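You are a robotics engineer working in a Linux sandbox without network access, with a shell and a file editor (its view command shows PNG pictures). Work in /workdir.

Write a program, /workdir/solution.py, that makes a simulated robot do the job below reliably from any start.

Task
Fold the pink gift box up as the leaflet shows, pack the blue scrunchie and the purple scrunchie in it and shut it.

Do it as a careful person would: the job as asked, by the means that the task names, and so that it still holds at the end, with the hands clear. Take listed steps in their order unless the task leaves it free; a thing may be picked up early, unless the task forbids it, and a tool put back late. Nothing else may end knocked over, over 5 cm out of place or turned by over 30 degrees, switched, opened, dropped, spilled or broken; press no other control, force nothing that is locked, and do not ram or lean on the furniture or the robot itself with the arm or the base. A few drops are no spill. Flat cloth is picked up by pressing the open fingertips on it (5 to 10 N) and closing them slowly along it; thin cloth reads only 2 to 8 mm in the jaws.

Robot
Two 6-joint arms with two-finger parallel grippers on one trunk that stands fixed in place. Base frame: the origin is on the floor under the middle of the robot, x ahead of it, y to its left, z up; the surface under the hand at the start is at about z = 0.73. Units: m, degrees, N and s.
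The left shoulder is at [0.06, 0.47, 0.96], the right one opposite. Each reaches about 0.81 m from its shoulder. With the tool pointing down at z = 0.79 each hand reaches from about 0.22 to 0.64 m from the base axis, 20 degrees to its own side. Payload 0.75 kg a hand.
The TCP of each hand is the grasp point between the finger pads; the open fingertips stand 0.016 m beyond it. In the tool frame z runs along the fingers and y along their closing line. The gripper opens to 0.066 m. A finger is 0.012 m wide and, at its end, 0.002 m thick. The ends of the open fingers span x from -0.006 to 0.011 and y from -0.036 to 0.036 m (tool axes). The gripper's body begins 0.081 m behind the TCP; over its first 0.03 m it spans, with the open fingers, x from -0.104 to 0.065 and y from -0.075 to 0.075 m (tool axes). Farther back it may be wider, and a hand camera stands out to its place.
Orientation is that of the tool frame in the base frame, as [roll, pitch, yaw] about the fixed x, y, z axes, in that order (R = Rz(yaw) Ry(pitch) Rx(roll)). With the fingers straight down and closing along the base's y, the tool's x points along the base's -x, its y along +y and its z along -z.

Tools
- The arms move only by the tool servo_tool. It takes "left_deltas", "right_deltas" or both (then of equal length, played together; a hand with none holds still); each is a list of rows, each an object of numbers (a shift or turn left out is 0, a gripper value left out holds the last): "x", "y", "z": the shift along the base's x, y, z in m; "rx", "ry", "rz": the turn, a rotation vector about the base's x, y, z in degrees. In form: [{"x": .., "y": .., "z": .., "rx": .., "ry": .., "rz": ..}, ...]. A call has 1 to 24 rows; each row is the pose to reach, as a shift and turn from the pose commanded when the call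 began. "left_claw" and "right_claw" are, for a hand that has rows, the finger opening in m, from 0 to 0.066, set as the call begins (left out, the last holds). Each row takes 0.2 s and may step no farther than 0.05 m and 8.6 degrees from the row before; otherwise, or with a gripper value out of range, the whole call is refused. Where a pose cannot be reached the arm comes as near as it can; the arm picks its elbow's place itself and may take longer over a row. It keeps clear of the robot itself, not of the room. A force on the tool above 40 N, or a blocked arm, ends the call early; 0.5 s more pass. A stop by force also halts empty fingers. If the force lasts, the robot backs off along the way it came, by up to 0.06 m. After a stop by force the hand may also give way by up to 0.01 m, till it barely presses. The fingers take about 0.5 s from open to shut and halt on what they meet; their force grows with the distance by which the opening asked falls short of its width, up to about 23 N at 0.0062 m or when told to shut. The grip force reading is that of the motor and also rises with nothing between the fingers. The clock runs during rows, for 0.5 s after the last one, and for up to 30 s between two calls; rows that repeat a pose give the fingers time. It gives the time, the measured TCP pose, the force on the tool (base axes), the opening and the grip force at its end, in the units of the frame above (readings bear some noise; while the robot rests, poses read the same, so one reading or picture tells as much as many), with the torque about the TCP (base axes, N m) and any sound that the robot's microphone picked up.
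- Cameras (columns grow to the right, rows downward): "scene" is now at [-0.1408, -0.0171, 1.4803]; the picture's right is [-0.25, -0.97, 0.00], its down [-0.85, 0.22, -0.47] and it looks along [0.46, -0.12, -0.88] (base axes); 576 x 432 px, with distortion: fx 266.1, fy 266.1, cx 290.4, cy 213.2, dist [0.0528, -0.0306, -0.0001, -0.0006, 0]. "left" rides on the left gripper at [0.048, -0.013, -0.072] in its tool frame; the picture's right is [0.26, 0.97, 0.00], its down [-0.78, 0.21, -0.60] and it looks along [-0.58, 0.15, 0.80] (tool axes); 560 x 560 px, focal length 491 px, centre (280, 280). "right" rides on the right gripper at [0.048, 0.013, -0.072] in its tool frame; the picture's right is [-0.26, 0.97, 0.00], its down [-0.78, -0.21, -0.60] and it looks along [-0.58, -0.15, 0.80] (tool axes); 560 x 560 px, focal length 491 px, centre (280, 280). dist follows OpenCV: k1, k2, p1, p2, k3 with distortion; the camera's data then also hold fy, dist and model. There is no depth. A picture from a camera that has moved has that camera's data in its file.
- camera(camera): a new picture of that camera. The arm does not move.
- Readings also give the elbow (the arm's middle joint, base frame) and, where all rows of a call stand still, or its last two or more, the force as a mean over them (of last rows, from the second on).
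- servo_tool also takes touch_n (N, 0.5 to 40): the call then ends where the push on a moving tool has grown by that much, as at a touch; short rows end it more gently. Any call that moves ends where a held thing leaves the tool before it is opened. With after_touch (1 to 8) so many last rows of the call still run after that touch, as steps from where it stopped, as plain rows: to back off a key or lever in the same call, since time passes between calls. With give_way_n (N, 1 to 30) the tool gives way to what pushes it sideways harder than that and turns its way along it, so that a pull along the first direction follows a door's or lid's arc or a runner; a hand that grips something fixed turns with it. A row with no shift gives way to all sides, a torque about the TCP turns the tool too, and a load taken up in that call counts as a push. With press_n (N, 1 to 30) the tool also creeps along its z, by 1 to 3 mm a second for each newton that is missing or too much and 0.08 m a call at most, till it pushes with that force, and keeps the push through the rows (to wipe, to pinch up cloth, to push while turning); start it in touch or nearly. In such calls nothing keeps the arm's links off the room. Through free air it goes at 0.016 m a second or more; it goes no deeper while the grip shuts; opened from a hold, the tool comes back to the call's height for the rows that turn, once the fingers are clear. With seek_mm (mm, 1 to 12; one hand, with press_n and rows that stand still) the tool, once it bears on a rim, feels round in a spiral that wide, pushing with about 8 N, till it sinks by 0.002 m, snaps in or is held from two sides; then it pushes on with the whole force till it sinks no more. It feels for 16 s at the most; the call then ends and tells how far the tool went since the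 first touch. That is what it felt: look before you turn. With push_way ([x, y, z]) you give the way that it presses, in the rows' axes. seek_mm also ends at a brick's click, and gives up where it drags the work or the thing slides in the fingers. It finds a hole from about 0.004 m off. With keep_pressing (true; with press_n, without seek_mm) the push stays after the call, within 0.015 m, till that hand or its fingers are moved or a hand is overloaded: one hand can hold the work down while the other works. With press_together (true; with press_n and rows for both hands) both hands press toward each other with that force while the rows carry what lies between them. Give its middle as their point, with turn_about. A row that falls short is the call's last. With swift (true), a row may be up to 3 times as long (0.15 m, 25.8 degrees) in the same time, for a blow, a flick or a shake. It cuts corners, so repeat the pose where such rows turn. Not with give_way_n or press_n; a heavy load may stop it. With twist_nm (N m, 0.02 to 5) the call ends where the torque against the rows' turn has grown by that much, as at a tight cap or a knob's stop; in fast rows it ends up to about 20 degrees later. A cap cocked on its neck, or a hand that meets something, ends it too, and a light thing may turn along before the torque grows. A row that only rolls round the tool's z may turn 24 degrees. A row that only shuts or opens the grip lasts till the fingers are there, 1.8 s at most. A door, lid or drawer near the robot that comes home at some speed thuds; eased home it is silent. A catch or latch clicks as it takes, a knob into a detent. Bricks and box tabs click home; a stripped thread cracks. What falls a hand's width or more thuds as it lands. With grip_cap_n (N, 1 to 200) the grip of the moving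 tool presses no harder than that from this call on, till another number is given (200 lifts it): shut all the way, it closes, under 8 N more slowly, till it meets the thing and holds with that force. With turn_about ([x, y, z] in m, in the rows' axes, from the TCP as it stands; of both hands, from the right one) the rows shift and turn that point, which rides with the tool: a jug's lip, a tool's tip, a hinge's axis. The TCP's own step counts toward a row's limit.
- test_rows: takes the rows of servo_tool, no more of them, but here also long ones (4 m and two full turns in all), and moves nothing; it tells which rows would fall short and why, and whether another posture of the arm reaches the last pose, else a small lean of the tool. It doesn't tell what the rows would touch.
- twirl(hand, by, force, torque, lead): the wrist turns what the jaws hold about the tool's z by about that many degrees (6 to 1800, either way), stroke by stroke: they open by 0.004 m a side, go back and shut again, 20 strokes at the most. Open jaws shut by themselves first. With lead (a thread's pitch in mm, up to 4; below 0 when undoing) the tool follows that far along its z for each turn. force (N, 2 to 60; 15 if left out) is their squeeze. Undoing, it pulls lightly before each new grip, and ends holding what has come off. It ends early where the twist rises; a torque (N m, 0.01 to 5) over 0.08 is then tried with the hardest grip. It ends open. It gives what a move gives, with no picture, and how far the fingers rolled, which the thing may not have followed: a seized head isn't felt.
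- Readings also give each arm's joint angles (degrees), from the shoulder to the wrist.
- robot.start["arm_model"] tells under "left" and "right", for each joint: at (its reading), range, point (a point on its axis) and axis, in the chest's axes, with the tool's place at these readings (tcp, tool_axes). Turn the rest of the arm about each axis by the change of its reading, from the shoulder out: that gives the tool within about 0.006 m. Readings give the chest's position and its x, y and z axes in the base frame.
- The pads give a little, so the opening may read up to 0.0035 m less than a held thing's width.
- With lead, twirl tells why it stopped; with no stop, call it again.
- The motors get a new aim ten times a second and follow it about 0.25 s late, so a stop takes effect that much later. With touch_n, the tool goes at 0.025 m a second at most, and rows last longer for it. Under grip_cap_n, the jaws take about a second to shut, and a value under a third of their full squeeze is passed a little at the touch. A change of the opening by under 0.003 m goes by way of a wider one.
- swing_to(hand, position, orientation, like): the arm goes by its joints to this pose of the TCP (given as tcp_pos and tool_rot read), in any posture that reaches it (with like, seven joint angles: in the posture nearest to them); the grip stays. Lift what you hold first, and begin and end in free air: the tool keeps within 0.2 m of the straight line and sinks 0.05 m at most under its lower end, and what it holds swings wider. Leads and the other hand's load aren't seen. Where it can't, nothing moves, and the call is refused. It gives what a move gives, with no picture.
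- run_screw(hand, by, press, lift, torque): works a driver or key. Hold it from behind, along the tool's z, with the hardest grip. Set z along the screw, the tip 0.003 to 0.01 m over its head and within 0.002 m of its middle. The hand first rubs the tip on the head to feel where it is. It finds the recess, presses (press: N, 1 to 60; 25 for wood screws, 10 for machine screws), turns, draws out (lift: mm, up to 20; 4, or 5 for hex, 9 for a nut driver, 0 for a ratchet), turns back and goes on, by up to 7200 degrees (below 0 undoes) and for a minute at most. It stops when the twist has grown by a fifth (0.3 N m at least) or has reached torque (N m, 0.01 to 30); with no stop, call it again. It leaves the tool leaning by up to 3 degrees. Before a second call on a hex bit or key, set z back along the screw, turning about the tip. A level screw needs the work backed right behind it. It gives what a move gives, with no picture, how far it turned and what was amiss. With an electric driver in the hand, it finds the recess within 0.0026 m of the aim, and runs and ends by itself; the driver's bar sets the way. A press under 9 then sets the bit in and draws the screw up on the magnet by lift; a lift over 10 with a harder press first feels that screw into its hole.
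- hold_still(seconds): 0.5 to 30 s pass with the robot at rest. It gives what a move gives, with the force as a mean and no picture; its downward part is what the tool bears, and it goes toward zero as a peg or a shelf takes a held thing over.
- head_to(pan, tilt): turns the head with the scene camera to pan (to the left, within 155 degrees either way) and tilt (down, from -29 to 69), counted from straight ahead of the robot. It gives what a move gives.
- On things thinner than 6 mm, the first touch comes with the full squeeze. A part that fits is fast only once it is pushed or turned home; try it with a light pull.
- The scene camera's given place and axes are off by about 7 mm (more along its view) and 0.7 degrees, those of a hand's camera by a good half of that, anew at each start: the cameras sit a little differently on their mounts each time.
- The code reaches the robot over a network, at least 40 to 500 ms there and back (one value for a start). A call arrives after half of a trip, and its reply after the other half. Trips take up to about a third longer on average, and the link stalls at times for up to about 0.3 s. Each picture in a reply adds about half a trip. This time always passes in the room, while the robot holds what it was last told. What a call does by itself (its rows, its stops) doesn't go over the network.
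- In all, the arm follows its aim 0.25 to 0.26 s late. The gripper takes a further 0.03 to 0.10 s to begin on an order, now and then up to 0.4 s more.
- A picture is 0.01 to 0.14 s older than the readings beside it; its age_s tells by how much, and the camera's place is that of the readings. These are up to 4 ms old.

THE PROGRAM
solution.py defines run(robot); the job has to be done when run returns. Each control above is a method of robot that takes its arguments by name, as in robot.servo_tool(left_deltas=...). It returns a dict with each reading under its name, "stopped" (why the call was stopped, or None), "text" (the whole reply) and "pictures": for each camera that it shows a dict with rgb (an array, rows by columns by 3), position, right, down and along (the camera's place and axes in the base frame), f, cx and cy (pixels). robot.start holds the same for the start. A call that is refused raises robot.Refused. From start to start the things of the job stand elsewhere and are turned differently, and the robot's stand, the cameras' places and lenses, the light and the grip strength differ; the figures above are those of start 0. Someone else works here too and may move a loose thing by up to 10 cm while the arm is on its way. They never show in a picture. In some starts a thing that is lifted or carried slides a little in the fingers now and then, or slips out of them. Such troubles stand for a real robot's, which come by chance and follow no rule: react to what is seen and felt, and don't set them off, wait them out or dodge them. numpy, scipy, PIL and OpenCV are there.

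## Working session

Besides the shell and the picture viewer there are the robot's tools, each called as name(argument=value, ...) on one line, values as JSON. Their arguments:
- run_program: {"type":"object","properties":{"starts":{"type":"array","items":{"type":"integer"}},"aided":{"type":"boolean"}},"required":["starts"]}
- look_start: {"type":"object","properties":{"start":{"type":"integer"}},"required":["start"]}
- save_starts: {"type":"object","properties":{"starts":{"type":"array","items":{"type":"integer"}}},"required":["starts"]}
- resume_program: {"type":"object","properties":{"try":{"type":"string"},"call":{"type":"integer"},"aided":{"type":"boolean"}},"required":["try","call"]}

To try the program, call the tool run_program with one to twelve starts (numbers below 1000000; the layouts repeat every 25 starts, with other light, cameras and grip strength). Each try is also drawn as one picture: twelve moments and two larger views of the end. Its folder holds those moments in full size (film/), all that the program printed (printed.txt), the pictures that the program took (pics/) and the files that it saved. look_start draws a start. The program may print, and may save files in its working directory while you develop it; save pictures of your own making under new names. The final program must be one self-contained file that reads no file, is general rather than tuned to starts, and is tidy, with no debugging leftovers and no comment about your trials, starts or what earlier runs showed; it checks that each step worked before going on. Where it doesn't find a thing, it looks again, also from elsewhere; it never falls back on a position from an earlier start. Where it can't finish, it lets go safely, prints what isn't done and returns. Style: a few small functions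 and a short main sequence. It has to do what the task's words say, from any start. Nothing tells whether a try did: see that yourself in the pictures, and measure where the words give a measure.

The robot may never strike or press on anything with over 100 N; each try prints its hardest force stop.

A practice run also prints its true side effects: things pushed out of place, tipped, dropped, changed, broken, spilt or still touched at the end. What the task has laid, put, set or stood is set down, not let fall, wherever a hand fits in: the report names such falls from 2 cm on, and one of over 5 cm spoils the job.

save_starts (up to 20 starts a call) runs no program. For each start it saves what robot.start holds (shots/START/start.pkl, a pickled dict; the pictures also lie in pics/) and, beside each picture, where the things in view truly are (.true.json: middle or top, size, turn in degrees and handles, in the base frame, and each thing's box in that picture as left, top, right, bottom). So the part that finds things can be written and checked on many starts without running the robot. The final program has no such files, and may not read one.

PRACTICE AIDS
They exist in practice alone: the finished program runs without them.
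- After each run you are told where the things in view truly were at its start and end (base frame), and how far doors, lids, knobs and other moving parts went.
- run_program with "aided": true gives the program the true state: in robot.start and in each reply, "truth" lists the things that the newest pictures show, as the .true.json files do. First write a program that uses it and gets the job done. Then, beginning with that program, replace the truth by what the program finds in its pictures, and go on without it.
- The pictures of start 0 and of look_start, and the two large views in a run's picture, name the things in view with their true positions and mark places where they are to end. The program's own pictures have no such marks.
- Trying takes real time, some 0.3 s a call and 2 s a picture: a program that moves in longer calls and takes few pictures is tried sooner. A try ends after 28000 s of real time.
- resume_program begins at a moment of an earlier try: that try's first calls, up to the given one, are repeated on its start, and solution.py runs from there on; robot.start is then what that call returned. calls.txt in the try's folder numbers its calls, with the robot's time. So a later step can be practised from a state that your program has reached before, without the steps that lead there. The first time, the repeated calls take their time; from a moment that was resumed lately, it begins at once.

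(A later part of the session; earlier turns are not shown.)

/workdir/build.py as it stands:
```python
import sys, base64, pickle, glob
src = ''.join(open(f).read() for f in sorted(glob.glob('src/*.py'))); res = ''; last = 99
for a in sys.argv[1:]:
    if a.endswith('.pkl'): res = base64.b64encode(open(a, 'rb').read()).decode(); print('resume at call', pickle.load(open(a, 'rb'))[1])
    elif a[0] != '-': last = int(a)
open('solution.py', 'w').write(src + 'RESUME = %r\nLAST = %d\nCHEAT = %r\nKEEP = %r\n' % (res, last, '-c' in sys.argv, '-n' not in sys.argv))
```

```bash
cd /workdir; cat src/c_rig.py src/z_dbg.py
```

```text
# ---------------------------------------------------------------- the robot

OPEN, FULL_GRIP = 66, 200
REACH = 568  # from the shoulder to the wrist
BODY = [(0, 75, -95), (0, -75, -95), (65, 0, -85), (-104, 0, -100)]  # the gripper's corners, from the fingertips


def leaning(x, y, camera=180):
    """Fingers down, leaning towards +x and +y by these angles, with the camera on the side of that azimuth."""
    along = np.array([sin(x) / cos(x), sin(y) / cos(y), -1])
    along /= norm(along)
    across = np.array([sin(camera), -cos(camera), 0])
    across -= along * (across @ along)
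    across /= norm(across)
    return np.c_[np.cross(across, along), across, along]


def pointing(x, y, z, R):
    """The pose that puts the middle of the fingertips there."""
    return frame((x, y, z), R) @ shift(x=-2.5)


def above(pose, height):
    return shift(z=max(0, height - pose[2, 3])) @ pose


class Hand:
    """An arm with soft joints, aimed so that sag, friction and a wanted push are allowed for."""

    def __init__(self, rig, name, reply):
        self.rig, self.eyes, self.name = rig, rig.eyes, name
        self.real = name if rig.mirror[1, 1] > 0 else OTHER[name]
        self.load, self.trim, self.drift = np.zeros(3), np.zeros(6), np.zeros(6)
        self.claw, self.bias, self.unsure = OPEN, 0.0, True
        self.read(reply)
        self.goal = self.sent = self.command = self.q

    def read(self, reply):
        """Takes the joint angles, refined by the more finely read tool position."""
        M = self.rig.mirror
        q = np.delete(reply[self.real + '_joint angles'], 2) * SIGNS[self.name]
        R = Rotation.from_euler('xyz', reply[self.real + '_tool_rot'], degrees=True).as_matrix()
        seen = frame(M @ (np.array(reply[self.real + '_tcp_pos']) * 1e3 - TABLE), M @ R @ M)
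        weight = np.repeat([0.4, 1], 3)

        def error(joints):
            return between(seen, tcp(self.name, joints)) * weight

        J = jacobian(error, q, range(6), [0.01] * 6)
        self.q = q - np.linalg.solve(J.T @ J + np.eye(6), J.T @ error(q))
        self.width = reply[self.real + '_width'] * 1e3
        self.force = M @ reply[self.real + '_contact_force']  #D

    def pose(self, q):
        """The fingertips' pose in the box's frame."""
        return inv(self.eyes.box()) @ shift(z=self.bias) @ tcp(self.name, q + self.eyes.errors(self.name)) @ shift(z=TIP)

    def at(self):
        return self.pose(self.q)

    def aim(self):
        return self.pose(self.goal)

    def solve(self, pose):
        T = shift(z=-self.bias) @ self.eyes.box() @ pose @ shift(z=-TIP)
        return joints_for(self.name, T) - self.eyes.errors(self.name)

    def stretch(self, pose):
        return apply(self.eyes.box() @ pose, (0, 0, -WRIST - TIP)) - SHOULDER[self.name]

    def strain(self, pose):
        """By how much a pose is too far away, too near the robot's own stand or too straight in the wrist."""
        if norm(self.stretch(pose)) > REACH:
            return norm(self.stretch(pose)) - REACH
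        body = apply(self.eyes.box() @ pose, BODY)
        return max(0, np.minimum(195 - body[:, 0], 125 - body[:, 2]).max(), 18 - self.solve(pose)[4])

    def within_reach(self, pose):
        out = self.stretch(pose)
        back = out * [1, 1, 0] * min(0, np.sqrt(REACH ** 2 - out[2] ** 2) / norm(out[:2]) - 1)
        return shift(*back @ self.eyes.box()[:3, :3]) @ pose

    def drive(self, q):
        """The joint command that brings the arm to q."""
        frames = chain(self.name, q)
        weight, push = gravity(frames), torques(frames, apply(frames[-1], (0, 0, WRIST + TIP)), self.load)
        self.goal, q = q, q + self.trim + push / STIFFNESS
        self.drift, self.sent = np.clip(self.drift + (q - self.sent) / 0.1, -1, 1), q
        sag = [0, -0.2 - 0.155 * weight[1], -0.08 * weight[2], -2.4 * weight[3], -0.12, 0]
        friction = [0.15, 0.43 + 0.09 * abs(weight[1] - push[1]), 0.42, 0.05, 0.18, 0.15]
        return q + sag + friction * self.drift

    def swing(self, q):
        """Sends the arm to q outright, which also makes its command known."""
        self.trim, self.load, self.sent = np.zeros(6), np.zeros(3), self.q
        self.command = self.drive(q)
        T, M = tcp(self.name, self.command), self.rig.mirror
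        try:
            self.rig.take(self.rig.robot.swing_to(
                hand=self.real, position=((M @ T[:3, 3] + TABLE) / 1e3).tolist(),
                orientation=Rotation.from_matrix(M @ T[:3, :3] @ M).as_euler('xyz', degrees=True).tolist(),
                like=np.insert(self.command * SIGNS[self.name], 2, 0).tolist()))
            self.unsure = bool(self.rig.reply['stopped'])
        except self.rig.robot.Refused:
            log('swing refused', self.name)  #D
            self.sent, self.unsure = self.q, True
            self.command = self.drive(self.q)

    def line(self, poses, step=20):
        path, A = [], self.aim()
        for B in poses:
            d, n = between(A, B), steps(A, B, step, 4)
            path += [self.solve(frame(A[:3, 3] + d[:3] * k / n, rotm(d[3:] * k / n) @ A[:3, :3])) for k in range(1, n + 1)]
            A = B
        return path

    def go(self, *poses, load=None, claw=None, cap=None, fix=0, step=20):
        """Moves in straight lines. load: the push in N, downwards or a vector; fix: mm of lag to make up for."""
        self.trim = self.trim + 0.9 * (self.goal - self.q) if fix else np.zeros(6)
        self.trim *= min(1, fix / (1e-9 + norm(between(self.aim(), self.pose(self.goal + self.trim))[:3])))
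        if load is not None:
            self.load = self.eyes.box()[:3, :3] @ (load if np.ndim(load) else -load * EZ)
        if claw is not None:
            self.claw = claw
        self.eyes.touched = True
        self.rig.play({self: self.line(poses, step)}, **({'grip_cap_n': cap} if cap else {}))

    def stay(self, rows=2, **options):
        self.go(*[self.aim()] * rows, **options)

    def rise(self, height=80):
        pose = self.aim()
        if pose[2, 3] < height - 15 or self.load.any():
            self.go(pose, above(pose, min(height, pose[2, 3] + 8)), above(pose, height), load=0)

    def travel(self, pose, claw=None, height=80):
        """Goes to a pose by way of that height."""
        self.rise(height)
        a, b = self.goal, self.solve(above(pose, height))
        n = max(steps(self.aim(), self.pose(b), 28, 5.5), int(np.abs(b - a).max() / 6) + 1)
        self.trim, self.claw = np.zeros(6), self.claw if claw is None else claw
        floor = min(self.aim()[2, 3], height)
        path = [self.solve(above(self.pose(a + (b - a) * k / n), floor)) for k in range(1, n)]
        self.rig.play({self: path + [b, b]})
        if self.unsure or norm(between(self.pose(b), self.at())[:3]) > 6:
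            log('resync', self.name, self.unsure, between(self.pose(b), self.at()))  #D
            self.swing(self.q)
            self.rig.play({self: [b, b]})
        if norm(between(self.pose(b), self.at())[:3]) > 15:
            raise Blocked(self.name)
        if pose[2, 3] < height:
            self.go(pose)

    def back_out(self):
        """Lets go of whatever the fingers hold and draws them out lengthwise."""
        with suppress(Blocked):
            if self.load.any() or self.aim()[2, 3] < 75:
                self.go(self.at(), self.at(), load=0, claw=min(OPEN, self.width + 12), cap=FULL_GRIP)
                self.go(self.aim() @ shift(z=-45), step=10)
            self.park(height=120)

    def park(self, x=290, height=80):
        spot = frame((x, np.sign(SHOULDER[self.name][1]) * 400, 200), leaning(10, 0))
        self.travel(inv(self.eyes.box()) @ spot, height=height)

    def inspect(self, pose, *doubted, height=80):
        """Looks at the box from a pose, following it if it has been moved."""
        for attempt in range(4):
            self.travel(self.within_reach(above(pose, height + 25 * (attempt // 2))), OPEN, height)
            before, shot = self.eyes.box(), self.rig.shoot(self.name)
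            aim = self.aim(); keep(self.rig, doubted)  #D
            seen = self.eyes.see(shot, doubted)
            seen = seen_log(self, seen, aim, doubted)  #D
            if not seen:
                self.rig.find_box()
            elif norm(between(before, self.eyes.box())[:3]) < 20:
                return shot
        raise Unfinished('the box could not be made out')


class Rig:
    """Both hands and the cameras."""

    def __init__(self, robot):
        self.robot, self.reply = robot, robot.start
        self.clicked, self.edge, self.ends = False, 250, {}
        self.orient(1)

    def orient(self, way):
        """Starts afresh in the world as it is (1) or mirrored (-1)."""
        self.eyes, self.mirror = Eyes(), np.diag([1.0, way, 1.0])
        self.left, self.right = self.hands = [Hand(self, name, self.reply) for name in SHOULDER]
        self.white = dict.fromkeys(MOUNT, (0.02, -0.08))
        for hand in self.hands:
            hand.swing(hand.q)

    def take(self, reply):
        self.reply, self.clicked = reply, self.clicked or 'click' in reply['text']
        for hand in self.hands:
            hand.read(reply)
        took(reply)  #D

    def shoot(self, name):
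        hand = getattr(self, name, None)
        real = hand.real if hand else name
        reply = self.robot.camera(camera=real)
        took(reply)  #D
        DBG['shot'] = name, reply['pictures'][real], self.mirror, hand.q if hand else None, self.white[name]  #D
        shot = Shot(name, reply['pictures'][real], self.mirror, hand.q if hand else None, self.white[name])
        self.white[name] = shot.white
        return shot

    def views(self):
        """Scene pictures: as things stand, then with the hands out of the way, then with the head turned."""
        yield self.shoot('scene')
        for x, pan in ((290, None), (400, 15), (260, -15)):
            for hand in self.hands:
                hand.park(x, 150)
            if pan:
                self.take(self.robot.head_to(pan=pan, tilt=58))
            yield self.shoot('scene')

    def find_box(self, turn=40):
        for shot in self.views():
            keep(self, ())  #D
            found = self.eyes.search(shot, self.eyes.x[BOX][2] + np.arange(-turn, turn, 4))
            log('search', found, self.eyes.last, self.eyes.x[BOX])  #D
            if found:
                return shot
        raise Unfinished('the box was not found')

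    def rows(self, paths):
        """Joint commands in steps that the robot takes, each with the index of the waypoint it leads to."""
        rows, old = [], [hand.command for hand in paths]
        for i in range(max(map(len, paths.values()))):
            new = [hand.drive(path[min(i, len(path) - 1)]) for hand, path in paths.items()]
            n = max(steps(tcp(hand.name, a), tcp(hand.name, b), 40, 7.5) for hand, a, b in zip(paths, old, new))
            rows += [(i, [a + (b - a) * k / n for a, b in zip(old, new)]) for k in range(1, n + 1)]
            old = new
        return rows

    def send(self, hands, rows, options):
        m, arguments = self.mirror[1, 1], dict(options)
        for k, hand in enumerate(hands):
            start, hand.command = tcp(hand.name, hand.command), rows[-1][1][k]
            deltas = [between(start, tcp(hand.name, row[k])) * [1e-3, m * 1e-3, 1e-3, m, 1, m] for _, row in rows]
            arguments[hand.real + '_deltas'] = [dict(zip(('x', 'y', 'z', 'rx', 'ry', 'rz'), d.tolist())) for d in deltas]
            arguments[hand.real + '_claw'] = float(hand.claw) / 1e3
        self.take(self.robot.servo_tool(**arguments))

    def play(self, paths, tries=4, **options):
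        """Runs joint paths. Card that slides out of the jaws or a row that falls short is no reason to give up."""
        rows = self.rows(paths)
        for k in range(0, len(rows), 24):
            self.send(paths, rows[k:k + 24], options)
            why = self.reply['stopped'] or ''
            if why or 'out of reach' in self.reply['text']:
                self.recover(paths)
                if not tries or why and 'left the tool' not in why:
                    raise Blocked(*[hand.name for hand in paths])
                row = re.search(r'row (\d+)', why)
                done = min(k + (int(row.group(1)) if row else 24), len(rows))
                if why or done < len(rows):
                    rest = {hand: path[min(rows[done - 1][0], len(path) - 1):] for hand, path in paths.items()}
                    self.play(rest, tries - 1, **options)
                return

    def recover(self, moving):
        """A stop resets both arms' commands: sets them anew and lets a holding hand press again."""
        aims = [(hand, hand.goal, hand.load) for hand in sorted(self.hands, key=lambda h: h not in moving)]
        for _ in range(4):
            stopped = False
            for hand, goal, load in aims:
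                self.reply = dict(self.reply, stopped=None)
                hand.swing(hand.q)
                hand.load = load * min(1, 20 / (norm(load) + 1e-9))
                if hand not in moving and not self.reply['stopped']:
                    self.send([hand], self.rows({hand: [goal] * 2}), {})
                stopped |= bool(self.reply['stopped'])
            if not stopped:
                return
        for hand in self.hands:
            hand.unsure = True

    def repeat(self, what, done, action, tries=4):
        """Acts till a check finds the step done. Blocked hands back out, and the check comes again."""
        for n in range(tries + 1):
            try:
                if done():
                    return
                if n < tries:
                    action()
            except Blocked as blocked:
                log('BLOCKED', what, blocked)  #D
                for hand in sorted(self.hands, key=lambda h: h.name not in blocked.args):
                    hand.back_out()
        raise Unfinished(what)




import pickle, base64
np.set_printoptions(precision=1, suppress=True, linewidth=200)
DBG = dict(n=0, truth={}, shown={}, rig=None)
SHORT = {'front wall': 'front', 'wall top': 'top', 'inner wall': 'inner', 'back wall': 'back', 'lid': 'lid', 'lid flap': 'flap'}
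def log(*a):
    with open('log.txt', 'a') as f: print(*a, file=f)
def took(r):
    DBG['n'] += 1; DBG['click'] = DBG.get('click') or 'click' in r['text']
    for t in r.get('truth', []): DBG['truth'][t['name']] = t
    for l in r['text'].split('\n'):
        sk = re.sub(r'[-\d.,\[\] ]+', ' ', l)[:200]
        if sk not in DBG.setdefault('sk', set()):
            DBG['sk'].add(sk)
            with open('texts.txt', 'a') as f: print(DBG['n'], l[:400], file=f)
    if r.get('stopped') or 'out of reach' in r['text']: log(DBG['n'], 'STOP', r['stopped'], [l[:150] for l in r['text'].split('\n') if 'reach' in l])
def true_folds():
    rig = DBG['rig']; m = rig.mirror[1, 1] if rig else 1; out = {}
    for n, t in DBG['truth'].items():
        if 'now' in t:
            n = n[14:]; out[SHORT.get(n) or n.replace('lid wing', 'wing').replace('left', 'near' if m > 0 else 'far').replace('right', 'far' if m > 0 else 'near')] = t['now']
    return out
def truth_of(rig, name):
    t = DBG['truth'].get(name)
    return None if t is None else np.r_[np.array(t['centre'][:2]) * [1e3, 1e3 * rig.mirror[1, 1]], t['yaw'] if rig.mirror[1, 1] > 0 else (360 - t['yaw']) % 360 - 180]
def ab(n): return n if ' ' not in n else ''.join(w[0] for w in n.split())
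def changes():
    out = []
    for n, v in true_folds().items():
        if abs(v - DBG['shown'].get(n, 0)) >= 2.5: DBG['shown'][n] = v; out.append('%s=%.0f' % (ab(n), v))
    if DBG['click']: out.append('CLICK'); DBG['click'] = False
    return ' '.join(out)
def I(v): return '[' + ' '.join('%.0f' % x for x in v) + ']'
def note(tag, *hands):
    log(DBG['n'], tag, *['%s%s w%.1f F%.0f' % (h.name[0], I(between(h.aim(), h.at())[:3]), h.width, h.force[2]) for h in hands], changes())
def seen_log(hand, ok, aim, doubted):
    e = hand.eyes; DBG['rig'] = hand.rig; t = truth_of(hand.rig, 'pink gift box'); T = true_folds()
    H = jacobian(lambda x: (inv(flat(*x[BOX])) @ tcp(hand.name, hand.q + e.errors(hand.name, x)) @ shift(z=TIP))[:3, 3], e.x, range(45), [.01] * 45)
    off = ['%s:%.0f/%.0f' % (ab(n), e.fold(n), T.get(n, np.nan)) for n in PANELS if n in doubted or (n in T and abs(e.fold(n) - T[n]) > 7)]
    log(DBG['n'], 'look' if ok else 'BADLOOK', hand.name[0], I(e.last), 'jump', I(between(aim, hand.aim())[:3]), 'sd%.1f' % np.sqrt(np.diag(H @ e.P[:45, :45] @ H.T)).max(), I(e.x[BOX]), '' if t is None else 'err' + I(e.x[BOX] - t), *off, changes())
    if CHEAT:
        if not ok: e.x, e.P = DBG['before']
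        for n in PANELS:
            if n in T and abs(e.fold(n) - T[n]) > 7 and n in doubted: e.expect(n, T[n], 3)
    return ok or CHEAT
def keep(rig, doubted):
    e = rig.eyes; DBG['rig'] = rig; DBG['before'] = e.x.copy(), e.P.copy()
    if KEEP: pickle.dump(dict(shot=DBG['shot'], x=e.x, P=e.P, touched=e.touched, doubted=doubted, folds=true_folds(), box=truth_of(rig, 'pink gift box')), open('look%03d.pkl' % DBG['n'], 'wb'))
def plain(o): return {k: v for k, v in o.__dict__.items() if k not in ('rig', 'eyes', 'robot', 'hands', 'left', 'right', 'steps', 'reply')}
def mark(rig, k, name):
    DBG['rig'] = rig; log('==', k, name, 'call', DBG['n'])
    pickle.dump((k, DBG['n'], [plain(o) for o in (rig, rig.eyes, rig.left, rig.right)]), open('mark%d.pkl' % k, 'wb')); return k > LAST
def resumed(robot):
    if not RESUME: return Rig(robot), list(STEPS)
    k, n, S = pickle.loads(base64.b64decode(RESUME)); rig = Rig.__new__(Rig); rig.robot = robot; rig.eyes = Eyes()
    rig.left, rig.right = rig.hands = [Hand.__new__(Hand) for _ in 'lr']
    for o, s in zip((rig, rig.eyes, rig.left, rig.right), S): o.__dict__.update(s)
    for h in rig.hands: h.rig, h.eyes = rig, rig.eyes
    DBG['rig'] = rig; DBG['n'] = n
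    rig.__dict__.setdefault('ends', dict(left=500, right=500)); rig.__dict__.setdefault('line', -40)
    rig.reply = robot.start
    return rig, list(STEPS)[k:]
```

```bash
cd /workdir; sed -n 1,330p src/d_fold.py
```

```text
# ---------------------------------------------------------------- ways to bend card

class Crease:
    """Poses for work at a crease: the jaws close across it and the fingers lean along it."""

    def __init__(self, point, out, along, lean):
        self.origin, self.out, along = (np.array([*v, 0.0]) for v in (point, out, along))
        z, x = along * sin(lean) - EZ * cos(lean), -along * cos(lean) - EZ * sin(lean)
        self.R, self.axis, self.along = np.c_[x, np.cross(z, x), z], np.cross(self.out, EZ), along
        self.corner = 7.5 if lean > 0 else -2.5

    def finger(self, w):
        """The lowest corner of the inner (w > 0) or outer (w < 0) fingertip, with the jaws |w| apart."""
        return np.array([self.corner, -np.sign(self.R[:, 1] @ self.out) * w / 2, 0])

    def pose(self, d, z, tilt=0, w=0):
        """That fingertip d beyond the crease at height z, the hand tilted inwards about the crease."""
        return frame(self.origin + self.out * d + EZ * z, rotm(self.axis * tilt) @ self.R) @ shift(*-self.finger(w))

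    def view(self, d=15, back=25, z=80):
        return shift(*-back * self.along) @ self.pose(d, z)


def pin(hand, pose, height=80):
    """Presses the shut fingertips on the card, unless they are there already. Tells whether the hand moved."""
    pose = hand.within_reach(pose)
    if hand.load.any() and norm(between(hand.aim(), pose)[:3]) < 7:
        return False
    hand.travel(shift(z=7) @ pose, 0, height)
    hand.go(pose)
    hand.stay(load=15)
    note('pin', hand)  #D
    return True


def level(hand, crease, d, w):
    """Feels for the card and for the table beside it; gives the tilt that sets one fingertip on each."""
    def feel(d, z, tilt, w):
        hand.go(crease.pose(d, z + 7, tilt, w), load=0, claw=abs(w))
        hand.go(*[crease.pose(d, z, tilt, w)] * 2, load=6)
        felt = apply(hand.at(), crease.finger(w))[2] - z
        hand.go(crease.pose(d, z + 7, tilt, w), load=0)
        log('  felt %.1f bias %.1f' % (felt, hand.bias))  #D
        return felt

    hand.bias = np.clip(hand.bias - feel(d, CARD, 2, w), -5, 5)
    return atan(np.clip(feel(d + w + 4, 0, -6, -w), 0, 2) - CARD, w)


def crimp(hand, crease, length, push, last=33, inset=17, gap=5):
    """Starts a fold: one fingertip bears on the card inside the crease, the other grips the edge and lifts it."""
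    w = min(OPEN, length + gap + inset)
    d = length + gap - w
    even = level(hand, crease, d, w)
    for lift in (-0.4, -1.2, 0.4):
        tilt = even + atan(lift, w)
        hand.go(crease.pose(d, 10, tilt, w), load=0, claw=w)
        hand.go(*[crease.pose(d, CARD, tilt, w)] * 2, load=6)
        hand.go(*[crease.pose(d, CARD, tilt, w - gap - 1)] * 3, load=9, claw=w - 20, cap=9)
        note(' shut', hand)  #D
        hand.go(*[crease.pose(d, CARD, tilt + t, w - gap - 2) for t in np.arange(0.4, 3.3, 0.4)], load=push)
        for tilt in (14, 24, last):
            hand.go(crease.pose(d, CARD + 0.06 * tilt, tilt, hand.width), claw=w - 26 if tilt > 20 else None)
            held = hand.width > hand.claw + 2
            if not held:
                break
        note(' crimp %d' % tilt, hand)  #D
        hand.go(crease.pose(d, CARD + 0.06 * tilt, tilt, hand.width), load=2)
        hand.go(crease.pose(d, 9, tilt, w - 6), crease.pose(d, 11, tilt, w), crease.pose(d, 12, 3, w),
                load=0, claw=w, cap=FULL_GRIP)
        if held or tilt > 20:
            return


def sweep(hand, crease, length, start, end, presses, w, radius, tilt):
    """The outer finger gets under a lifted edge and bends the panel so far over that it springs back upright."""
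    def pose(t, bite=0):
        if t <= 90:
            z = 1.5 + length * sin(t) - np.interp(t, [40, 90], [15, 11])
            return crease.pose(length * cos(t) + 1.5 * sin(t) - bite, max(3.5, z), -4, -w)
        r = np.interp(t, [90, 125], [length - 11, radius])
        return crease.pose(*r * ray(t) + 1.5 * ray(t - 90) + [0, 1.5], np.interp(t, [90, 130], [-4, tilt]), -w)

    start = max(start, 16)
    hand.go(shift(z=10) @ pose(start, -8), pose(start, -8), load=0, claw=w)
    hand.go(*[pose(t, 4 * (t < 50)) for t in np.linspace(start, end, 14)], step=10)
    with suppress(Blocked):
        for end, force in presses:
            hand.go(*[pose(end)] * 2, load=force * (EZ * cos(end) - crease.out * sin(end)), fix=8 * (end > 150))
    note(' swept', hand)  #D
    hand.go(*[pose(t) for t in np.linspace(end, 70, 9)], pose(70, -12), load=0)


def shove(hand, crease, length, start, end, spiral=0.0):
    """The shut fingers slide under a lifted edge and push the panel over."""
    tilt, slope = -38, 63

    def pose(t, back=0):
        face = 1.5 * ray(t - 90) + [0, 1.5]
        if t < slope:
            edge = length * ray(t) + face
            d, z = edge - min(12, (edge[1] - 4) / sin(slope)) * ray(slope)
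        else:
            d, z = (length - 12 - (t - slope) * spiral) * ray(t) + face
        return crease.pose(d - 2 * cos(180 + tilt) + back, max(3.5, z - 2 * sin(180 + tilt)), tilt)

    hand.travel(shift(z=20) @ pose(start, 11), 0, 60)
    hand.go(pose(start, 11), *[pose(t) for t in np.linspace(start, end, 18)], step=10)
    note(' shoved', hand)  #D
    hand.go(*[pose(t) for t in np.linspace(end, 70, 6)], pose(70, 12))


def pinch(hand, crease, z):
    """Takes an upright wall between the fingers; tells whether it is there."""
    hand.travel(crease.pose(4, z), 52)
    hand.go(*[crease.pose(0, z)] * 4, claw=0, cap=FULL_GRIP)
    note(' pinch', hand)  #D
    return 0.8 < hand.width < 14


def let_go(hand):
    hand.stay(3, claw=52)
    hand.rise()


# ---------------------------------------------------------------- the steps of the leaflet

SIDES = {-1: 'near ', 1: 'far '}
# Where the box's middle has to be for a step: how far from the table's edge and the robot at least, and the leeway.
MIDDLE = (62, 368, 24)
EDGE_WORK = {-1: (128, 386, 22), 1: (67, 360, 16)}
EAR_WORK = {-1: (98, 368, 26), 1: (67, 360, 24)}


def bench(rig, needs):
    x = max(rig.edge + needs[0], needs[1]) + needs[2] / 2
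    return np.array([x, -40 - 0.8 * max(0, x - 390), 0])


def carry(rig, needs):
    """Drags the box by an upright side till it lies square where a step needs it."""
    eyes, goal = rig.eyes, bench(rig, needs)

    def way(hand, grip):
        """The box's places on its way and the hand's poses there, as far as the arm goes with ease."""
        places = np.linspace(eyes.x[BOX], goal, 9)
        poses = [inv(eyes.box()) @ flat(*place) @ grip.pose(0, 22) for place in places]
        n = np.argmax([hand.strain(pose) > 4 for pose in poses] + [True])
        return places[:n], poses[:n]

    def drag():
        options = [(rig.hands[::end], Crease((s * 86.5, end * 20), (s, 0), (0, -end), lean), s, end)
                   for end in (-1, 1) for lean in (10, 25) for s in SIDES if eyes.fold(SIDES[s] + 'side') > 60]
        (hand, other), grip, s, end = max(options, key=lambda o: len(way(o[0][0], o[1])[0]))
        view = Crease((s * 86.5, end * 20), (s, 0), (0, -end), 5).view(-15, 50)
        other.park()
        hand.inspect(view)
        places, poses = way(hand, grip)
        log('drag', hand.name, s, len(places))  #D
        if poses and pinch(hand, grip, 20):
            hand.go(*poses, shift(z=-2) @ poses[-1])
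            eyes.assume(BOX, places[-1], [8, 8, 3])
        let_go(hand)
        hand.inspect(view)
        if hand is rig.left:
            hand.park()

    rig.repeat('moving the box', lambda: (np.abs(eyes.x[BOX] - goal) < [needs[2] / 2, 16, 5]).all(), drag, 5)


def fold_panel(hand, view, name, upright, start, finish, needs):
    """Crimps a panel while it lies flat, then bends it over, till it stands."""
    eyes = hand.eyes

    def stands():
        hand.inspect(view, name)
        return eyes.fold(name) > upright

    def bend():
        angle = eyes.fold(name)
        if needs and (np.abs(eyes.x[BOX] - bench(hand.rig, needs)) > [needs[2] / 2 + 10, 25, 9]).any():
            return carry(hand.rig, needs)
        eyes.expect(name, max(angle, 0))
        start() if angle < 7 else finish(angle)
        eyes.expect(name, 15 if angle < 7 else upright + 12)

    if needs:
        carry(hand.rig, needs)
    hand.rig.repeat('folding the ' + name, stands, bend, 7)


def side_work(rig, s, end):
    """The hand at that end of a side with its crease, and the other hand with the spot that it holds down."""
    hand, holder = rig.hands[::end]
    R = leaning(0, end * 41) if s > 0 else leaning(-12, end * 37)
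    spot = pointing(-s * 28, -end * 55, CARD, R)
    return hand, Crease((s * 86.5, end * 42), (s, 0), (0, -end), 12), holder, spot


def side_strain(rig, s, end):
    hand, crease, holder, spot = side_work(rig, s, end)
    poses = crease.pose(54, 0, -6, -OPEN), crease.pose(-12, 5, 33, 54), crease.pose(-40, 16, -22, -60)
    return holder.strain(spot) + sum(map(hand.strain, poses)) + s + end


def fold_side(rig, s, end, needs=None):
    eyes, name = rig.eyes, SIDES[s] + 'side'
    hand, crease, holder, spot = side_work(rig, s, end)

    def hold():
        if pin(holder, spot):
            hand.inspect(crease.view())

    def start():
        hold()
        crimp(hand, crease, 49, 23 if s > 0 else 18)

    def finish(angle):
        hold()
        sweep(hand, crease, 49, angle, 135, ((142, 12), (151, 20), (160, 22), (162, 22)), 60, 43, -22)
        for ear in ('front ear', 'back ear'):
            eyes.expect(SIDES[s] + ear, -38)

    fold_panel(hand, crease.view(), name, 76, start, finish, needs)
    holder.rise()
    if hand is rig.left:
        hand.park()


def fold_ear(rig, s, end):
    """One hand pinches the side while the other swings its ear round against it."""
    eyes, name = rig.eyes, SIDES[s] + ('front ear' if end < 0 else 'back ear')
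    hand, holder, y, z = (rig.right, rig.left, 45, 15) if end < 0 else (rig.left, rig.right, -22, 24)
    side, R = Crease((s * 86.5, y), (s, 0), (0, end), 37), leaning(16 if s > 0 else -22, -end * 40)
    view = Crease((s * 45, end * 95), (s, 0), (0, -end), 5).view(0, 45, 110)

    def pose(t):
        r = np.interp(t, [90, 170], [34, 29])
        return pointing(s * (86.5 - r * sin(t) - 6.5 * sin(max(0, t - 90))), end * (60.7 + r * cos(t)), 32, R)

    def swing():
        if pinch(holder, side, z):
            if end < 0 and eyes.fold(SIDES[s] + 'back ear') < 0:
                eyes.expect(SIDES[s] + 'back ear', -23)
            hand.travel(pose(-95), 0)
            hand.go(*[pose(t) for t in np.linspace(-75, 178, 19)])
            hand.stay(4, load=4 * s * EX)
            note(' ear', hand, holder)  #D
            eyes.expect(name, 90)
            hand.go(*[pose(t) for t in np.linspace(160, 62, 6)], load=0)
            hand.rise()
        let_go(holder)

    def folded():
        carry(rig, EAR_WORK[s])
        hand.travel(view, OPEN)
        holder.travel(side.pose(4, 80), 52)
        hand.inspect(view, name)
        return eyes.fold(name) > 70

    rig.repeat('folding the ' + name, folded, swing)


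def fold_inner_wall(rig):
    """Stands the inner wall up. Crimping right on its crease keeps the top strip's crease from giving way instead."""
    hand, R = rig.right, leaning(0, -38)
    crease, inward = (Crease((0, -119.9), (0, -1), (1, 0), lean) for lean in (4, -3))

    def start():
        rig.eyes.expect('top', 1, 2)
        if pin(rig.left, pointing(0, 90, CARD, R)):
            hand.inspect(crease.view(8))
        crimp(hand, crease, 46.8, 21, last=38, inset=0)

    def finish(angle):
        hand.travel(inward.pose(45, 60, -38), 0, 60)
        pin(rig.left, pointing(0, -80, CARD, R))
        shove(hand, inward, 46.8, max(11, angle), 168, 0.05)
        rig.eyes.expect('top', 15, 10)
        hand.rise(60)
        pin(rig.left, pointing(5, 15, CARD, leaning(0, -42)), 25)

    rig.left.park()
    fold_panel(hand, crease.view(8), 'inner', 40, start, finish, MIDDLE)


def lift_front(rig):
    """Lifts the front wall off the table by the upright inner wall."""
    hand, crease = rig.right, Crease((22, -64.1), (0, -1), (1, 0), -5)

    def pose(t):
        return crease.pose(*48.8 * ray(t) + 7 * ray(t + 5) + 29 * ray(93 + 0.47 * t) + [0, 1.5], 0.47 * t)

    hand.travel(crease.pose(55, 32), 50)
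    hand.go(*[crease.pose(53, 32)] * 4, claw=0)
    hand.go(*[pose(t) for t in (*np.linspace(0, 46, 7), 34, 22)])
    hand.stay(claw=60)
    rig.eyes.expect('front', 15)


FRONT = Crease((52, -62.1), (0, -1), (1, 0), -8)


def raise_front(hand, start):
    """The outer finger gets under the front wall and stands it up."""
    def pose(t):
        d, z = np.interp(t, [20, 50, 90], [48, 42, 39]) * ray(t) + 1.5 * ray(t - 90) + [0, 1.5]
        return FRONT.pose(d, z - np.interp(t, [20, 50], [9, 0]), np.interp(t, [20, 50], [-40, -45]), -OPEN)

    start = np.clip(start - 10, 20, 50)
    first = shift(y=-np.interp(start, [20, 35], [18, 0])) @ pose(start)
    hand.go(first @ shift(z=-60), first, load=0, claw=OPEN)
    hand.go(*map(pose, np.linspace(start, 50, 4)), step=10)
    for angles in ((60, 70), (80, 90), (90,)):
        hand.go(*map(pose, angles), step=10, fix=10)
    note(' raised', hand)  #D


def roll_front(hand):
    """The closing jaws roll the inner wall down over the ears. Tells whether the two walls have met."""
    for z, tilt, w in ((39, -45, 56), (39, -46, 47), (35, -42, 43), (31, -35, 39), (26, -25, 33), (21, -14, 27),
                       (17, -6, 22), (14, -2, 16), (14, 0, 0)):
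        hand.go(*[FRONT.pose(1.5, z, tilt, -max(w, 10))] * 2, claw=w, fix=6)
        note(' down', hand)  #D
    for rock in (0, 0, 3, -3) * 4:
        if hand.width < 10 or hand.width > 28:
            break
        hand.go(*[FRONT.pose(1.5, min(hand.at()[2, 3] + 2, 22), rock, -10)] * 6)
        note(' eased', hand)  #D
    return hand.width < 10
```

```bash
cd /workdir; sed -n 330,601p src/d_fold.py
```

```text
    return hand.width < 10


def press_ridge(rig, forces):
    presser, R = rig.left, leaning(8, -25, 270)
    if not presser.load.any():
        presser.travel(pointing(-45, -59, 60, R), 0)
        presser.go(*[pointing(-45, -59, 52, R)] * 2)
        presser.go(*[pointing(-45, -59, 54, R)] * 2, load=12)
    with suppress(Blocked):
        for force in forces:
            if not rig.clicked:
                presser.go(*[pointing(-45, -58, 52, R)] * 2, load=force)
                note(' ridge', rig.right, presser)  #D


def seat_front(rig):
    """The right hand holds the two walls together while the left one presses them down till the tabs click home.

    If they miss their slots, the pressing has at least creased the top strip for the next go.
    """
    hand = rig.right
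    for _ in range(3):
        rig.left.rise()
        hand.go(*[FRONT.pose(1.5, min(hand.at()[2, 3], 20), 0, -10)] * 4, claw=0, fix=4)
        note(' held', hand)  #D
        press_ridge(rig, ())
        hand.stay(claw=7)
        press_ridge(rig, (19, 24))
        with suppress(Blocked):
            hand.stay(claw=30)
        note(' released', hand, rig.left)  #D
        press_ridge(rig, (25, 29))
        if rig.clicked:
            return


def fold_front(rig):
    hand, eyes, pressed = rig.right, rig.eyes, []
    close = Crease((20, -64.1), (0, -1), (1, 0), -5).view(45, 45, 100)
    wide = Crease((0, -95), (1, 0), (0, 1), 5).view(0, 45, 125)

    def expect(locked, front):
        for name, angle, spread in (('front', front, 4), ('top', 83 if locked else 52, 4), ('inner', 97 if locked else 60, 8)):
            eyes.expect(name, angle, spread)

    def locked():
        if eyes.fold('front') < 30:
            hand.inspect(close, 'front')
            return False
        hand.inspect(wide, 'front', height=125)
        expect(eyes.fold('front') > 78, eyes.fold('front'))
        return eyes.fold('front') > 78 and (rig.clicked or len(pressed) > 2)

    def fold():
        if eyes.fold('front') < 78:
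            pin(rig.left, pointing(5, 15, CARD, leaning(0, -42)))
            hand.inspect(close)
            if eyes.fold('front') < 9:
                return lift_front(rig)
            rig.clicked, start = False, eyes.fold('front')
            expect(False, 52)
            raise_front(hand, start)
            if not roll_front(hand):
                return hand.back_out()
            seat_front(rig)
        else:
            hand.park()
            rig.left.inspect(Crease((-30, 20), (1, 0), (0, -1), 15).view(0, 0, 110))
            press_ridge(rig, (24, 28, 32))
        pressed.append(rig.clicked)
        expect(rig.clicked, 90 if rig.clicked else 60)
        rig.left.rise(90)
        rig.left.travel(pointing(-18, 60, 90, leaning(0, -42)))
        hand.rise()

    rig.repeat('locking the front wall', locked, fold, 7)


def fold_wing(rig, s):
    hand, name = rig.left, SIDES[s] + 'wing'
    crease = Crease((s * 82, 198), (s, 0), (0, -s), 5.5 * s)
    spot = pointing(-62, 123, CARD, leaning(30, 22, 150)) if s > 0 else pointing(10, 122, CARD, leaning(0, 40))
    view = crease.view(0, 10)

    def hold():
        if pin(rig.right, spot):
            hand.inspect(view)

    def start():
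        hold()
        crimp(hand, crease, 40.6, 22 if s > 0 else 18, last=31)

    def finish(angle):
        hold()
        sweep(hand, crease, 40.6, angle, 160, ((170, 4), (180, 8)), 50, 32, -10)

    fold_panel(hand, view, name, 80, start, finish, EDGE_WORK[s])
    rig.right.travel(pointing(0, 40, 90, leaning(0, 40)))


ON_BASE = pointing(8, -2, CARD, leaning(0, 24))


def fold_flap(rig):
    hand, crease, inward = rig.left, Crease((0, 231.1), (0, 1), (1, 0), 4), Crease((-35, 231.1), (0, 1), (1, 0), 7)

    def start():
        if pin(rig.right, ON_BASE):
            hand.inspect(crease.view())
        crimp(hand, crease, 39.3, 18)

    def finish(angle):
        hand.travel(inward.pose(42, 60, -38), 0, 60)
        pin(rig.right, pointing(-24, 152, CARD, leaning(0, 33)))
        shove(hand, inward, 39.3, max(14, angle), 152)
        hand.rise(60)
        rig.right.travel(above(ON_BASE, 80))

    fold_panel(hand, crease.view(), 'flap', 58, start, finish, MIDDLE)


BACK = Crease((0, 64.1), (0, 1), (1, 0), 8)


def behind(point, tilt, w, x=0):
    """A fingertip's back against the outside of the back wall or lid."""
    return shift(x=x) @ BACK.pose(*point - 2 * ray(180 + tilt), tilt, w)


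def under_lid(t, w, back=0):
    """A fingertip under the lid while it and the back wall lean at angle t."""
    point = ((114 if w else 132) + t / 12) * ray(t) + 1.5 * ray(t - 90) + [back, 1.5]
    return behind(point, np.interp(t, [25, 47, 90], [-52, -46, -40]), w, -0.7 * back)


def lift_back(rig):
    """Lifts the lid and the back wall by the flap, keeping them taut."""
    hand, flap = rig.left, rig.eyes.fold('flap')

    def pose(t, away=0):
        slope = flap + t * min(1, (118 - flap) / 58)
        d, z = (167 + min(3, t / 5)) * ray(t) + (24 + away) * ray(slope) + [0, 1.5]
        return BACK.pose(d, z, slope - 90)

    hand.go(pose(0, 40), pose(0), claw=40)
    hand.stay(4, claw=0)
    hand.go(*[pose(t) for t in (*np.linspace(0, 58, 8), 48, 38, 28, 20)])
    hand.go(pose(20), pose(20), pose(20, 35), claw=50)
    rig.eyes.expect('back', 17)
    rig.eyes.expect('flap', flap - 6)


def raise_back(rig, start):
    hand = rig.left
    hand.go(behind(np.array([215, 150]), -30, 0, -40), under_lid(start - 3, 0, 60), under_lid(start - 3, 0), claw=0)
    hand.go(*[under_lid(t, 0) for t in np.linspace(start, 93, 10)])
    note(' back up', hand, rig.right)  #D
    hand.go(*[under_lid(t, 0) for t in np.linspace(80, 33, 6)], under_lid(30, 0, 70))
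    rig.eyes.expect('back', 33)


LID_VIEW = BACK.view(165, 60, 170)


def fold_back(rig):
    def raised():
        rig.left.inspect(LID_VIEW, 'back', height=170)
        return rig.eyes.fold('back') > 27

    def fold():
        if pin(rig.right, ON_BASE):
            rig.left.inspect(LID_VIEW, height=170)
        lift_back(rig) if rig.eyes.fold('back') < 11 else raise_back(rig, rig.eyes.fold('back'))

    rig.repeat('raising the back wall', raised, fold, 5)
    rig.right.rise()


def over_lid(t):
    """The upper fingertip on the outside of the lid, folded by t with the back wall upright."""
    return behind(np.interp(t, [0, 30, 60], [72, 45, 35]) * ray(90 + t) + 1.5 * ray(t) + [0, 50.5], -40, 44)


def on_flap(lid, flap, away=0):
    """The shut fingertips on the outside of the flap."""
    y, z = 118 * ray(90 + lid) + 19 * ray(90 + lid + flap) + (1.5 + away) * ray(lid + flap) + [64.1, WALL]
    return pointing(0, y, z, leaning(0, 50))


def fold_lid_over(rig):
    """The right hand holds the front wall while the left one raises the back wall and bends the lid over."""
    left, right, start = rig.left, rig.right, rig.eyes.fold('back')
    pin(right, pointing(0, -59, 52, leaning(0, 42)))
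    right.stay(load=np.array([0, 5, -16]))
    if rig.eyes.fold('lid') < 25:
        left.go(behind(np.array([215, 170]), -30, 0, -40), under_lid(start, 44, 70), under_lid(start, 44), claw=44)
        left.go(*[under_lid(t, 44) for t in np.linspace(start + 5, 90, 7)])
        left.go(*map(over_lid, (10, 20, 30)), fix=6)
    else:
        left.go(behind(np.array([170, 170]), -30, 0), shift(y=90) @ over_lid(30), claw=44)
        left.go(over_lid(30), step=10)
    rig.eyes.expect('back', 50)
    rig.eyes.expect('lid', 40)
    left.go(over_lid(40), over_lid(50), fix=6)
    note(' over', left, right)  #D
    right.rise(58)
    right.go(pointing(0, -105, 85, leaning(0, 42)))
    left.go(*[over_lid(58)] * 2, fix=6)


def tuck_flap(rig):
    """The right hand steers the flap in behind the front wall while the left one lowers the lid."""
    left, right, flap = rig.left, rig.right, min(rig.eyes.fold('flap'), 68) - 3
    right.go(on_flap(58, flap, 30), on_flap(58, flap, 5))
    right.go(*[on_flap(58, t) for t in np.linspace(flap, 80, 5)])
    left.trim = np.zeros(6)
    for lid, flap, lead in ((60, 88, 0), (62, 100, 0), (64, 112, 2), (70, 112, 5), (76, 108, 8), (77, 107, 12)):
        rig.play({right: right.line([on_flap(lid, flap)] * 2), left: left.line([over_lid(lid + lead)] * 2)})
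        note(' tuck', left, right)  #D
    right.go(on_flap(77, 107, 12), pointing(0, -70, 100, leaning(0, 50)))


def press_lid(rig):
    right, R = rig.right, leaning(0, 25)
    right.go(pointing(0, -40, 100, R), claw=0)
    for z in (70, 60, 52):
        right.go(*[pointing(0, -42, z, R)] * 2)
    right.stay(load=12)
    note(' pressed', rig.left, right)  #D
    if rig.left.aim()[2, 3] < 100:
        rig.left.go(shift(0, 40, 70) @ rig.left.aim())
    right.rise(100)
    for name, angle in (('back', 88), ('lid', 91), ('flap', 88)):
        rig.eyes.expect(name, angle)


def shut_lid(rig):
    eyes, front_view = rig.eyes, pointing(-50, -95, 110, leaning(0, 36))

    def slope():
        return 180 - eyes.fold('back') - eyes.fold('lid')

    def shut():
        if slope() > 20:
            return False
        rig.right.travel(front_view, OPEN)
        rig.left.park(height=170)
        rig.take(rig.robot.hold_still(seconds=4))
        shot = rig.shoot('right')
        keep(rig, ('lid',)); aim = rig.right.aim()  #D
        seen = eyes.see(shot, ['lid'])
        seen_log(rig.right, seen, aim, ('lid', 'back'))  #D
        good, bad = eyes.agreement(shot, eyes.x)
        if not seen or bad > 0.12 * good or slope() > 16:
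            for name, angle in (('back', 50), ('lid', 50), ('flap', 30)):
                eyes.expect(name, angle, 10)
            rig.find_box()
        return slope() < 5

    def close():
        if slope() > 20:
            carry(rig, MIDDLE)
            rig.left.inspect(LID_VIEW, *['back', 'lid', 'flap'][:3 if eyes.fold('lid') > 15 else 1], height=170)
            rig.right.inspect(pointing(-45, -75, 100, leaning(0, 42)))
            fold_lid_over(rig)
            tuck_flap(rig)
        press_lid(rig)

    rig.repeat('shutting the lid', shut, close)
```

```bash
cd /workdir; cat src/e_job.py; cat o.sh s.sh; python3 build.py
```

```text
# ---------------------------------------------------------------- the scrunchies

COLOURS = ('blue', 'purple')
HIGH = 180  # clears the raised lid
LOOK = shift(20, 0, -85)  # from a grasp to the pose that shows its place


def find_scrunchie(rig, colour):
    for shot in rig.views():
        place = rig.eyes.scrunchie(shot, colour)
        log('scene', colour, place, truth_of(rig, colour + ' scrunchie'))  #D
        if place is not None:
            return place
    raise Unfinished('the %s scrunchie was not found' % colour)


def around(hand, place, z, azimuth, lean):
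    """The open jaws round a place on the table, leaning towards that azimuth."""
    R = rotm(EZ * azimuth) @ leaning(lean, 0)
    return inv(hand.eyes.box()) @ frame((*place, z + 5 * sin(lean)), R) @ shift(x=-2.5)


def reaching(hand, place, z):
    """The plainest grasp that is in reach and keeps the gripper over the table and clear of the box."""
    box, card = hand.eyes.box(), KDTree(placed(hand.eyes.panels()))
    out = place - SHOULDER[hand.name][:2]

    def cost(turn, lean):
        grasp = around(hand, place, z, atan(out[1], out[0]) + turn, lean)
        body = np.vstack([apply(box @ grasp @ shift(z=-back), BODY) for back in (0, 40, 85)])
        overhang = np.abs(body[:, 1]).max() + 32 - hand.rig.ends[hand.name]
        strain = hand.strain(grasp) + hand.strain(grasp @ LOOK)
        return 5 * strain + max(0, overhang) + 2 * max(0, 55 - card.query(body)[0].min()) + abs(lean - 20) / 4 + abs(turn) / 10

    turn, lean = min(((turn, lean) for turn in range(-90, 91, 15) for lean in range(0, 51, 10)), key=lambda way: cost(*way))
    log('  reaching', hand.name, place, turn, lean, round(cost(turn, lean)))  #D
    return around(hand, place, z, atan(out[1], out[0]) + turn, lean)


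def pick(rig, colour, place):
    """Tries to take a scrunchie between the fingers of the nearer hand; gives that hand if it has it."""
    hand = rig.left if place[1] > rig.eyes.x[BOX][1] else rig.right
    for _ in range(3):
        grasp = reaching(hand, place, 3)
        hand.travel(grasp @ LOOK, OPEN, HIGH)
        hand.stay()
        seen = rig.eyes.scrunchie(rig.shoot(hand.name), colour)
        log(hand.name, colour, seen)  #D
        if seen is None or norm(seen - place) < 15:
            break
        place = seen
    if seen is not None:
        grasp = reaching(hand, seen, 3)
        hand.go(grasp @ shift(z=-35), grasp @ shift(z=-20))
        hand.go(grasp, grasp, step=8)
        hand.stay(6, claw=0, cap=14)
        hand.go(grasp @ shift(z=-40), step=10)
        note(' lifted', hand)  #D
        if hand.width > 8:
            return hand
    hand.park(height=HIGH)


def set_down(hand, pose):
    hand.travel(above(pose, 70), height=HIGH)
    if hand.width > 8:
        hand.go(pose, pose, step=12)
        hand.stay(3, claw=min(OPEN, max(hand.width + 8, 62)))
        note(' set down', hand)  #D
    hand.stay(1, cap=FULL_GRIP)
    hand.park(height=HIGH)


def in_the_way(rig, places):
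    """Which places the blank would sweep over or the fingers would need."""
    outline = cv2.convexHull(POINTS[:, :2].astype(np.float32))
    benches = [bench(rig, needs) for needs in EDGE_WORK.values()]
    boxes = [(flat(*place), 55) for place in benches]
    boxes += [(flat(*place), 36) for goal in benches for place in np.linspace(rig.eyes.x[BOX], goal, 5)[1:-1]]
    return np.array([any(cv2.pointPolygonTest(outline, apply(inv(box), (*p, 0))[:2].tolist(), True) > -margin
                         for box, margin in boxes) for p in places])


def free_spot(rig, place):
    """The nearest bare bit of table that is out of the way and well off the leaflet."""
    shot = rig.shoot('scene')
    table, places = rig.eyes.table_view(shot, shot.table)
    pink = rig.eyes.table_view(shot, shot.pink)[0] > 0.9
    table = (table > 0.5) | (norm(places - place, axis=2) < 45)
    leaflet = pink & (places[..., 0] > rig.eyes.x[BOX][0] + 225)
    room = [4 * cv2.distanceTransform(m.astype(np.uint8), cv2.DIST_L2, 5) for m in (table, ~leaflet)]
    name = 'left' if place[1] > 0 else 'right'
    spots = places[(room[0] > 50) & (room[1] > 125) & (places[..., 0] > 290) & (norm(places - SHOULDER[name][:2], axis=2) < 620)]
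    cramped = rig.ends[name] - np.abs(spots[:, 1]) < 115
    spots = spots[np.argsort(norm(spots - place, axis=1) + 300 * cramped)][::3]
    spots = spots[~in_the_way(rig, spots) & ~in_the_way(rig, spots - [0, 10 * np.sign(place[1])])]
    return spots[0] if len(spots) else None


def clear_away(rig, colour):
    """Moves a scrunchie aside if the folding needs its place."""
    move = {}

    def clear():
        place = find_scrunchie(rig, colour)
        move.update(place=place, spot=free_spot(rig, place) if in_the_way(rig, [place])[0] else None)
        log('clear', colour, move)  #D
        return move['spot'] is None

    def shift_aside():
        hand = pick(rig, colour, move['place'])
        if hand:
            set_down(hand, reaching(hand, move['spot'], 4))

    rig.repeat('moving the %s scrunchie aside' % colour, clear, shift_aside, 5)


def pack(rig):
    places = {}

    def inside(colour):
        return apply(inv(rig.eyes.box()), (*places[colour], 0))

    def loose():
        return [colour for colour in COLOURS if (np.abs(inside(colour)[:2]) > [75, 50]).any()]

    def packed():
        for hand in rig.hands:
            hand.park(height=HIGH)
        rig.find_box()
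        places.update({colour: find_scrunchie(rig, colour) for colour in COLOURS})
        return not loose()

    def put_in():
        hand = pick(rig, loose()[0], places[loose()[0]])
        if hand:
            half, azimuth, lean = (-1, -90, 20) if hand is rig.left else (1, 0, 10)
            for colour in set(COLOURS) - set(loose()):
                half = -np.sign(inside(colour)[0])
            place = apply(rig.eyes.box(), (35 * half, 3, 0))[:2]
            set_down(hand, around(hand, place, CARD + 5, rig.eyes.x[BOX][2] + azimuth, lean))

    rig.repeat('packing the scrunchies', packed, put_in, 9)


# ---------------------------------------------------------------- the job

def survey(rig):
    """Finds the blank and the table's edge; mirrors the world if the lid lies to the right."""
    for way in (-1, 1):
        for hand in rig.hands:
            hand.park()
        rig.eyes.x[BOX] = bench(rig, MIDDLE)
        shot = rig.find_box(180)
        if cos(rig.eyes.x[BOX][2]) > 0:
            break
        rig.orient(way)
    bare, places = rig.eyes.table_view(shot, shot.table | shot.pink)
    edges = [places[np.argmax(column > 0.5), 0, 0] for column in np.where(places[..., 0] > 200, bare, 0)[:, 100:230].T]
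    rig.edge = np.clip(np.percentile(edges, 35), 200, 310)
    across = places[0, binary_opening(bare[int(rig.edge / 4) + 4:][:20].mean(0) > 0.5, iterations=4), 1]
    rig.ends = {'left': across.max(initial=280), 'right': -across.min(initial=-280)}
    log('edge', rig.edge, rig.ends)  #D
    calibrate(rig.left, 1)
    calibrate(rig.right, -1)


def calibrate(hand, end):
    """Looks at the blank from several sides to learn the errors of an arm and its camera."""
    eyes, shots = hand.eyes, []
    views = ((-50, 130, 0, -10, 180), (-20, 170, 0, -20, 110), (-70, 60, 5, -35, 160), (0, 130, -15, -10, 200),
             (-60, 150, 0, -20, 130), (-40, 100, 0, -25, 170))
    for x, y, lean_x, lean_y, camera in views:
        R = rotm(-EZ * eyes.x[BOX][2]) @ leaning(lean_x, end * lean_y, end * camera)
        shots.append(hand.inspect(pointing(x, end * y + 40, 110, R), height=110))
        if len(shots) > 3 and eyes.see_fingers(shots):
            log('fingers', eyes.last[0], eyes.last[1].ravel(), eyes.x[JOINTS[hand.name]], eyes.x[MOUNT[hand.name]])  #D
            return hand.park()
    raise Unfinished('the fingertips could not be made out')


def clear_table(rig):
    for colour in COLOURS:
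        clear_away(rig, colour)


def fold_sides(rig):
    """The first side is folded where the blank lies; it then serves as a handle."""
    s, end = min(((s, end) for s in SIDES for end in (-1, 1)), key=lambda way: side_strain(rig, *way))
    log('first', s, end, [round(side_strain(rig, s, e)) for s in SIDES for e in (-1, 1)])  #D
    fold_side(rig, s, end)
    fold_side(rig, -s, -1, EDGE_WORK[-s])


def fold_ears(rig):
    for s in (1, -1):
        for end in (-1, 1):
            fold_ear(rig, s, end)


def fold_wings(rig):
    for s in (1, -1):
        fold_wing(rig, s)


STEPS = {'finding the blank': survey, 'clearing the table': clear_table, 'the sides': fold_sides, 'the ears': fold_ears,
         'the inner wall': fold_inner_wall, 'the front wall': fold_front, 'the wings': fold_wings, 'the flap': fold_flap,
         'the back wall': fold_back, 'the scrunchies': pack, 'the lid': shut_lid}


def run(robot):
    #R rig, todo = Rig(robot), list(STEPS)
    rig, todo = resumed(robot)  #D
    try:
        while todo:
            if mark(rig, len(STEPS) - len(todo), todo[0]): break  #D
            STEPS[todo[0]](rig)
            todo.pop(0)
    except (Unfinished, Blocked, robot.Refused) as trouble:
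        print('Stopped (%s: %s). Not done: %s.' % (type(trouble).__name__, trouble, ', '.join(todo)))
        log('UNFINISHED', repr(trouble), todo[0])  #D
        for hand in rig.hands:
            hand.back_out()
    for hand in rig.hands:
        with suppress(Blocked):
            hand.park(height=170)
    rig.shoot('scene'); note('END')  #D


# overview of the last run
N=$(ls -d runs/* | tail -1 | cut -c6-8); for d in runs/${N}_*; do echo "$d $(grep -c 'left the tool' $d/log.txt) slips"; grep "BAD\|UNFIN\|BLOCK\|STOP\|END\|resync" $d/log.txt | grep -v "left the tool" | sed 's/STOP stopped/STOP/; s/ (the readings are.*//; s/the force on the tool passed its limit/force/' | cut -c1-130 | head -${1:-7}; done
# sh s.sh run_start from to : log between step marks
D=$(ls -d runs/$1 | tail -1); awk -v a="$2" -v b="$3" '/^== /{on=($2>=a && $2<=b)} on' $D/log.txt | sed 's/STOP stopped/STOP/; s/; the commanded pose.*//; s/ (the readings are.*//; s/the force on the tool passed its limit/force/; s/the held thing left the tool/left/; s/ hand)/)/; s/jump /j/; s/ sd[0-9.]*//' | cut -c1-130
```

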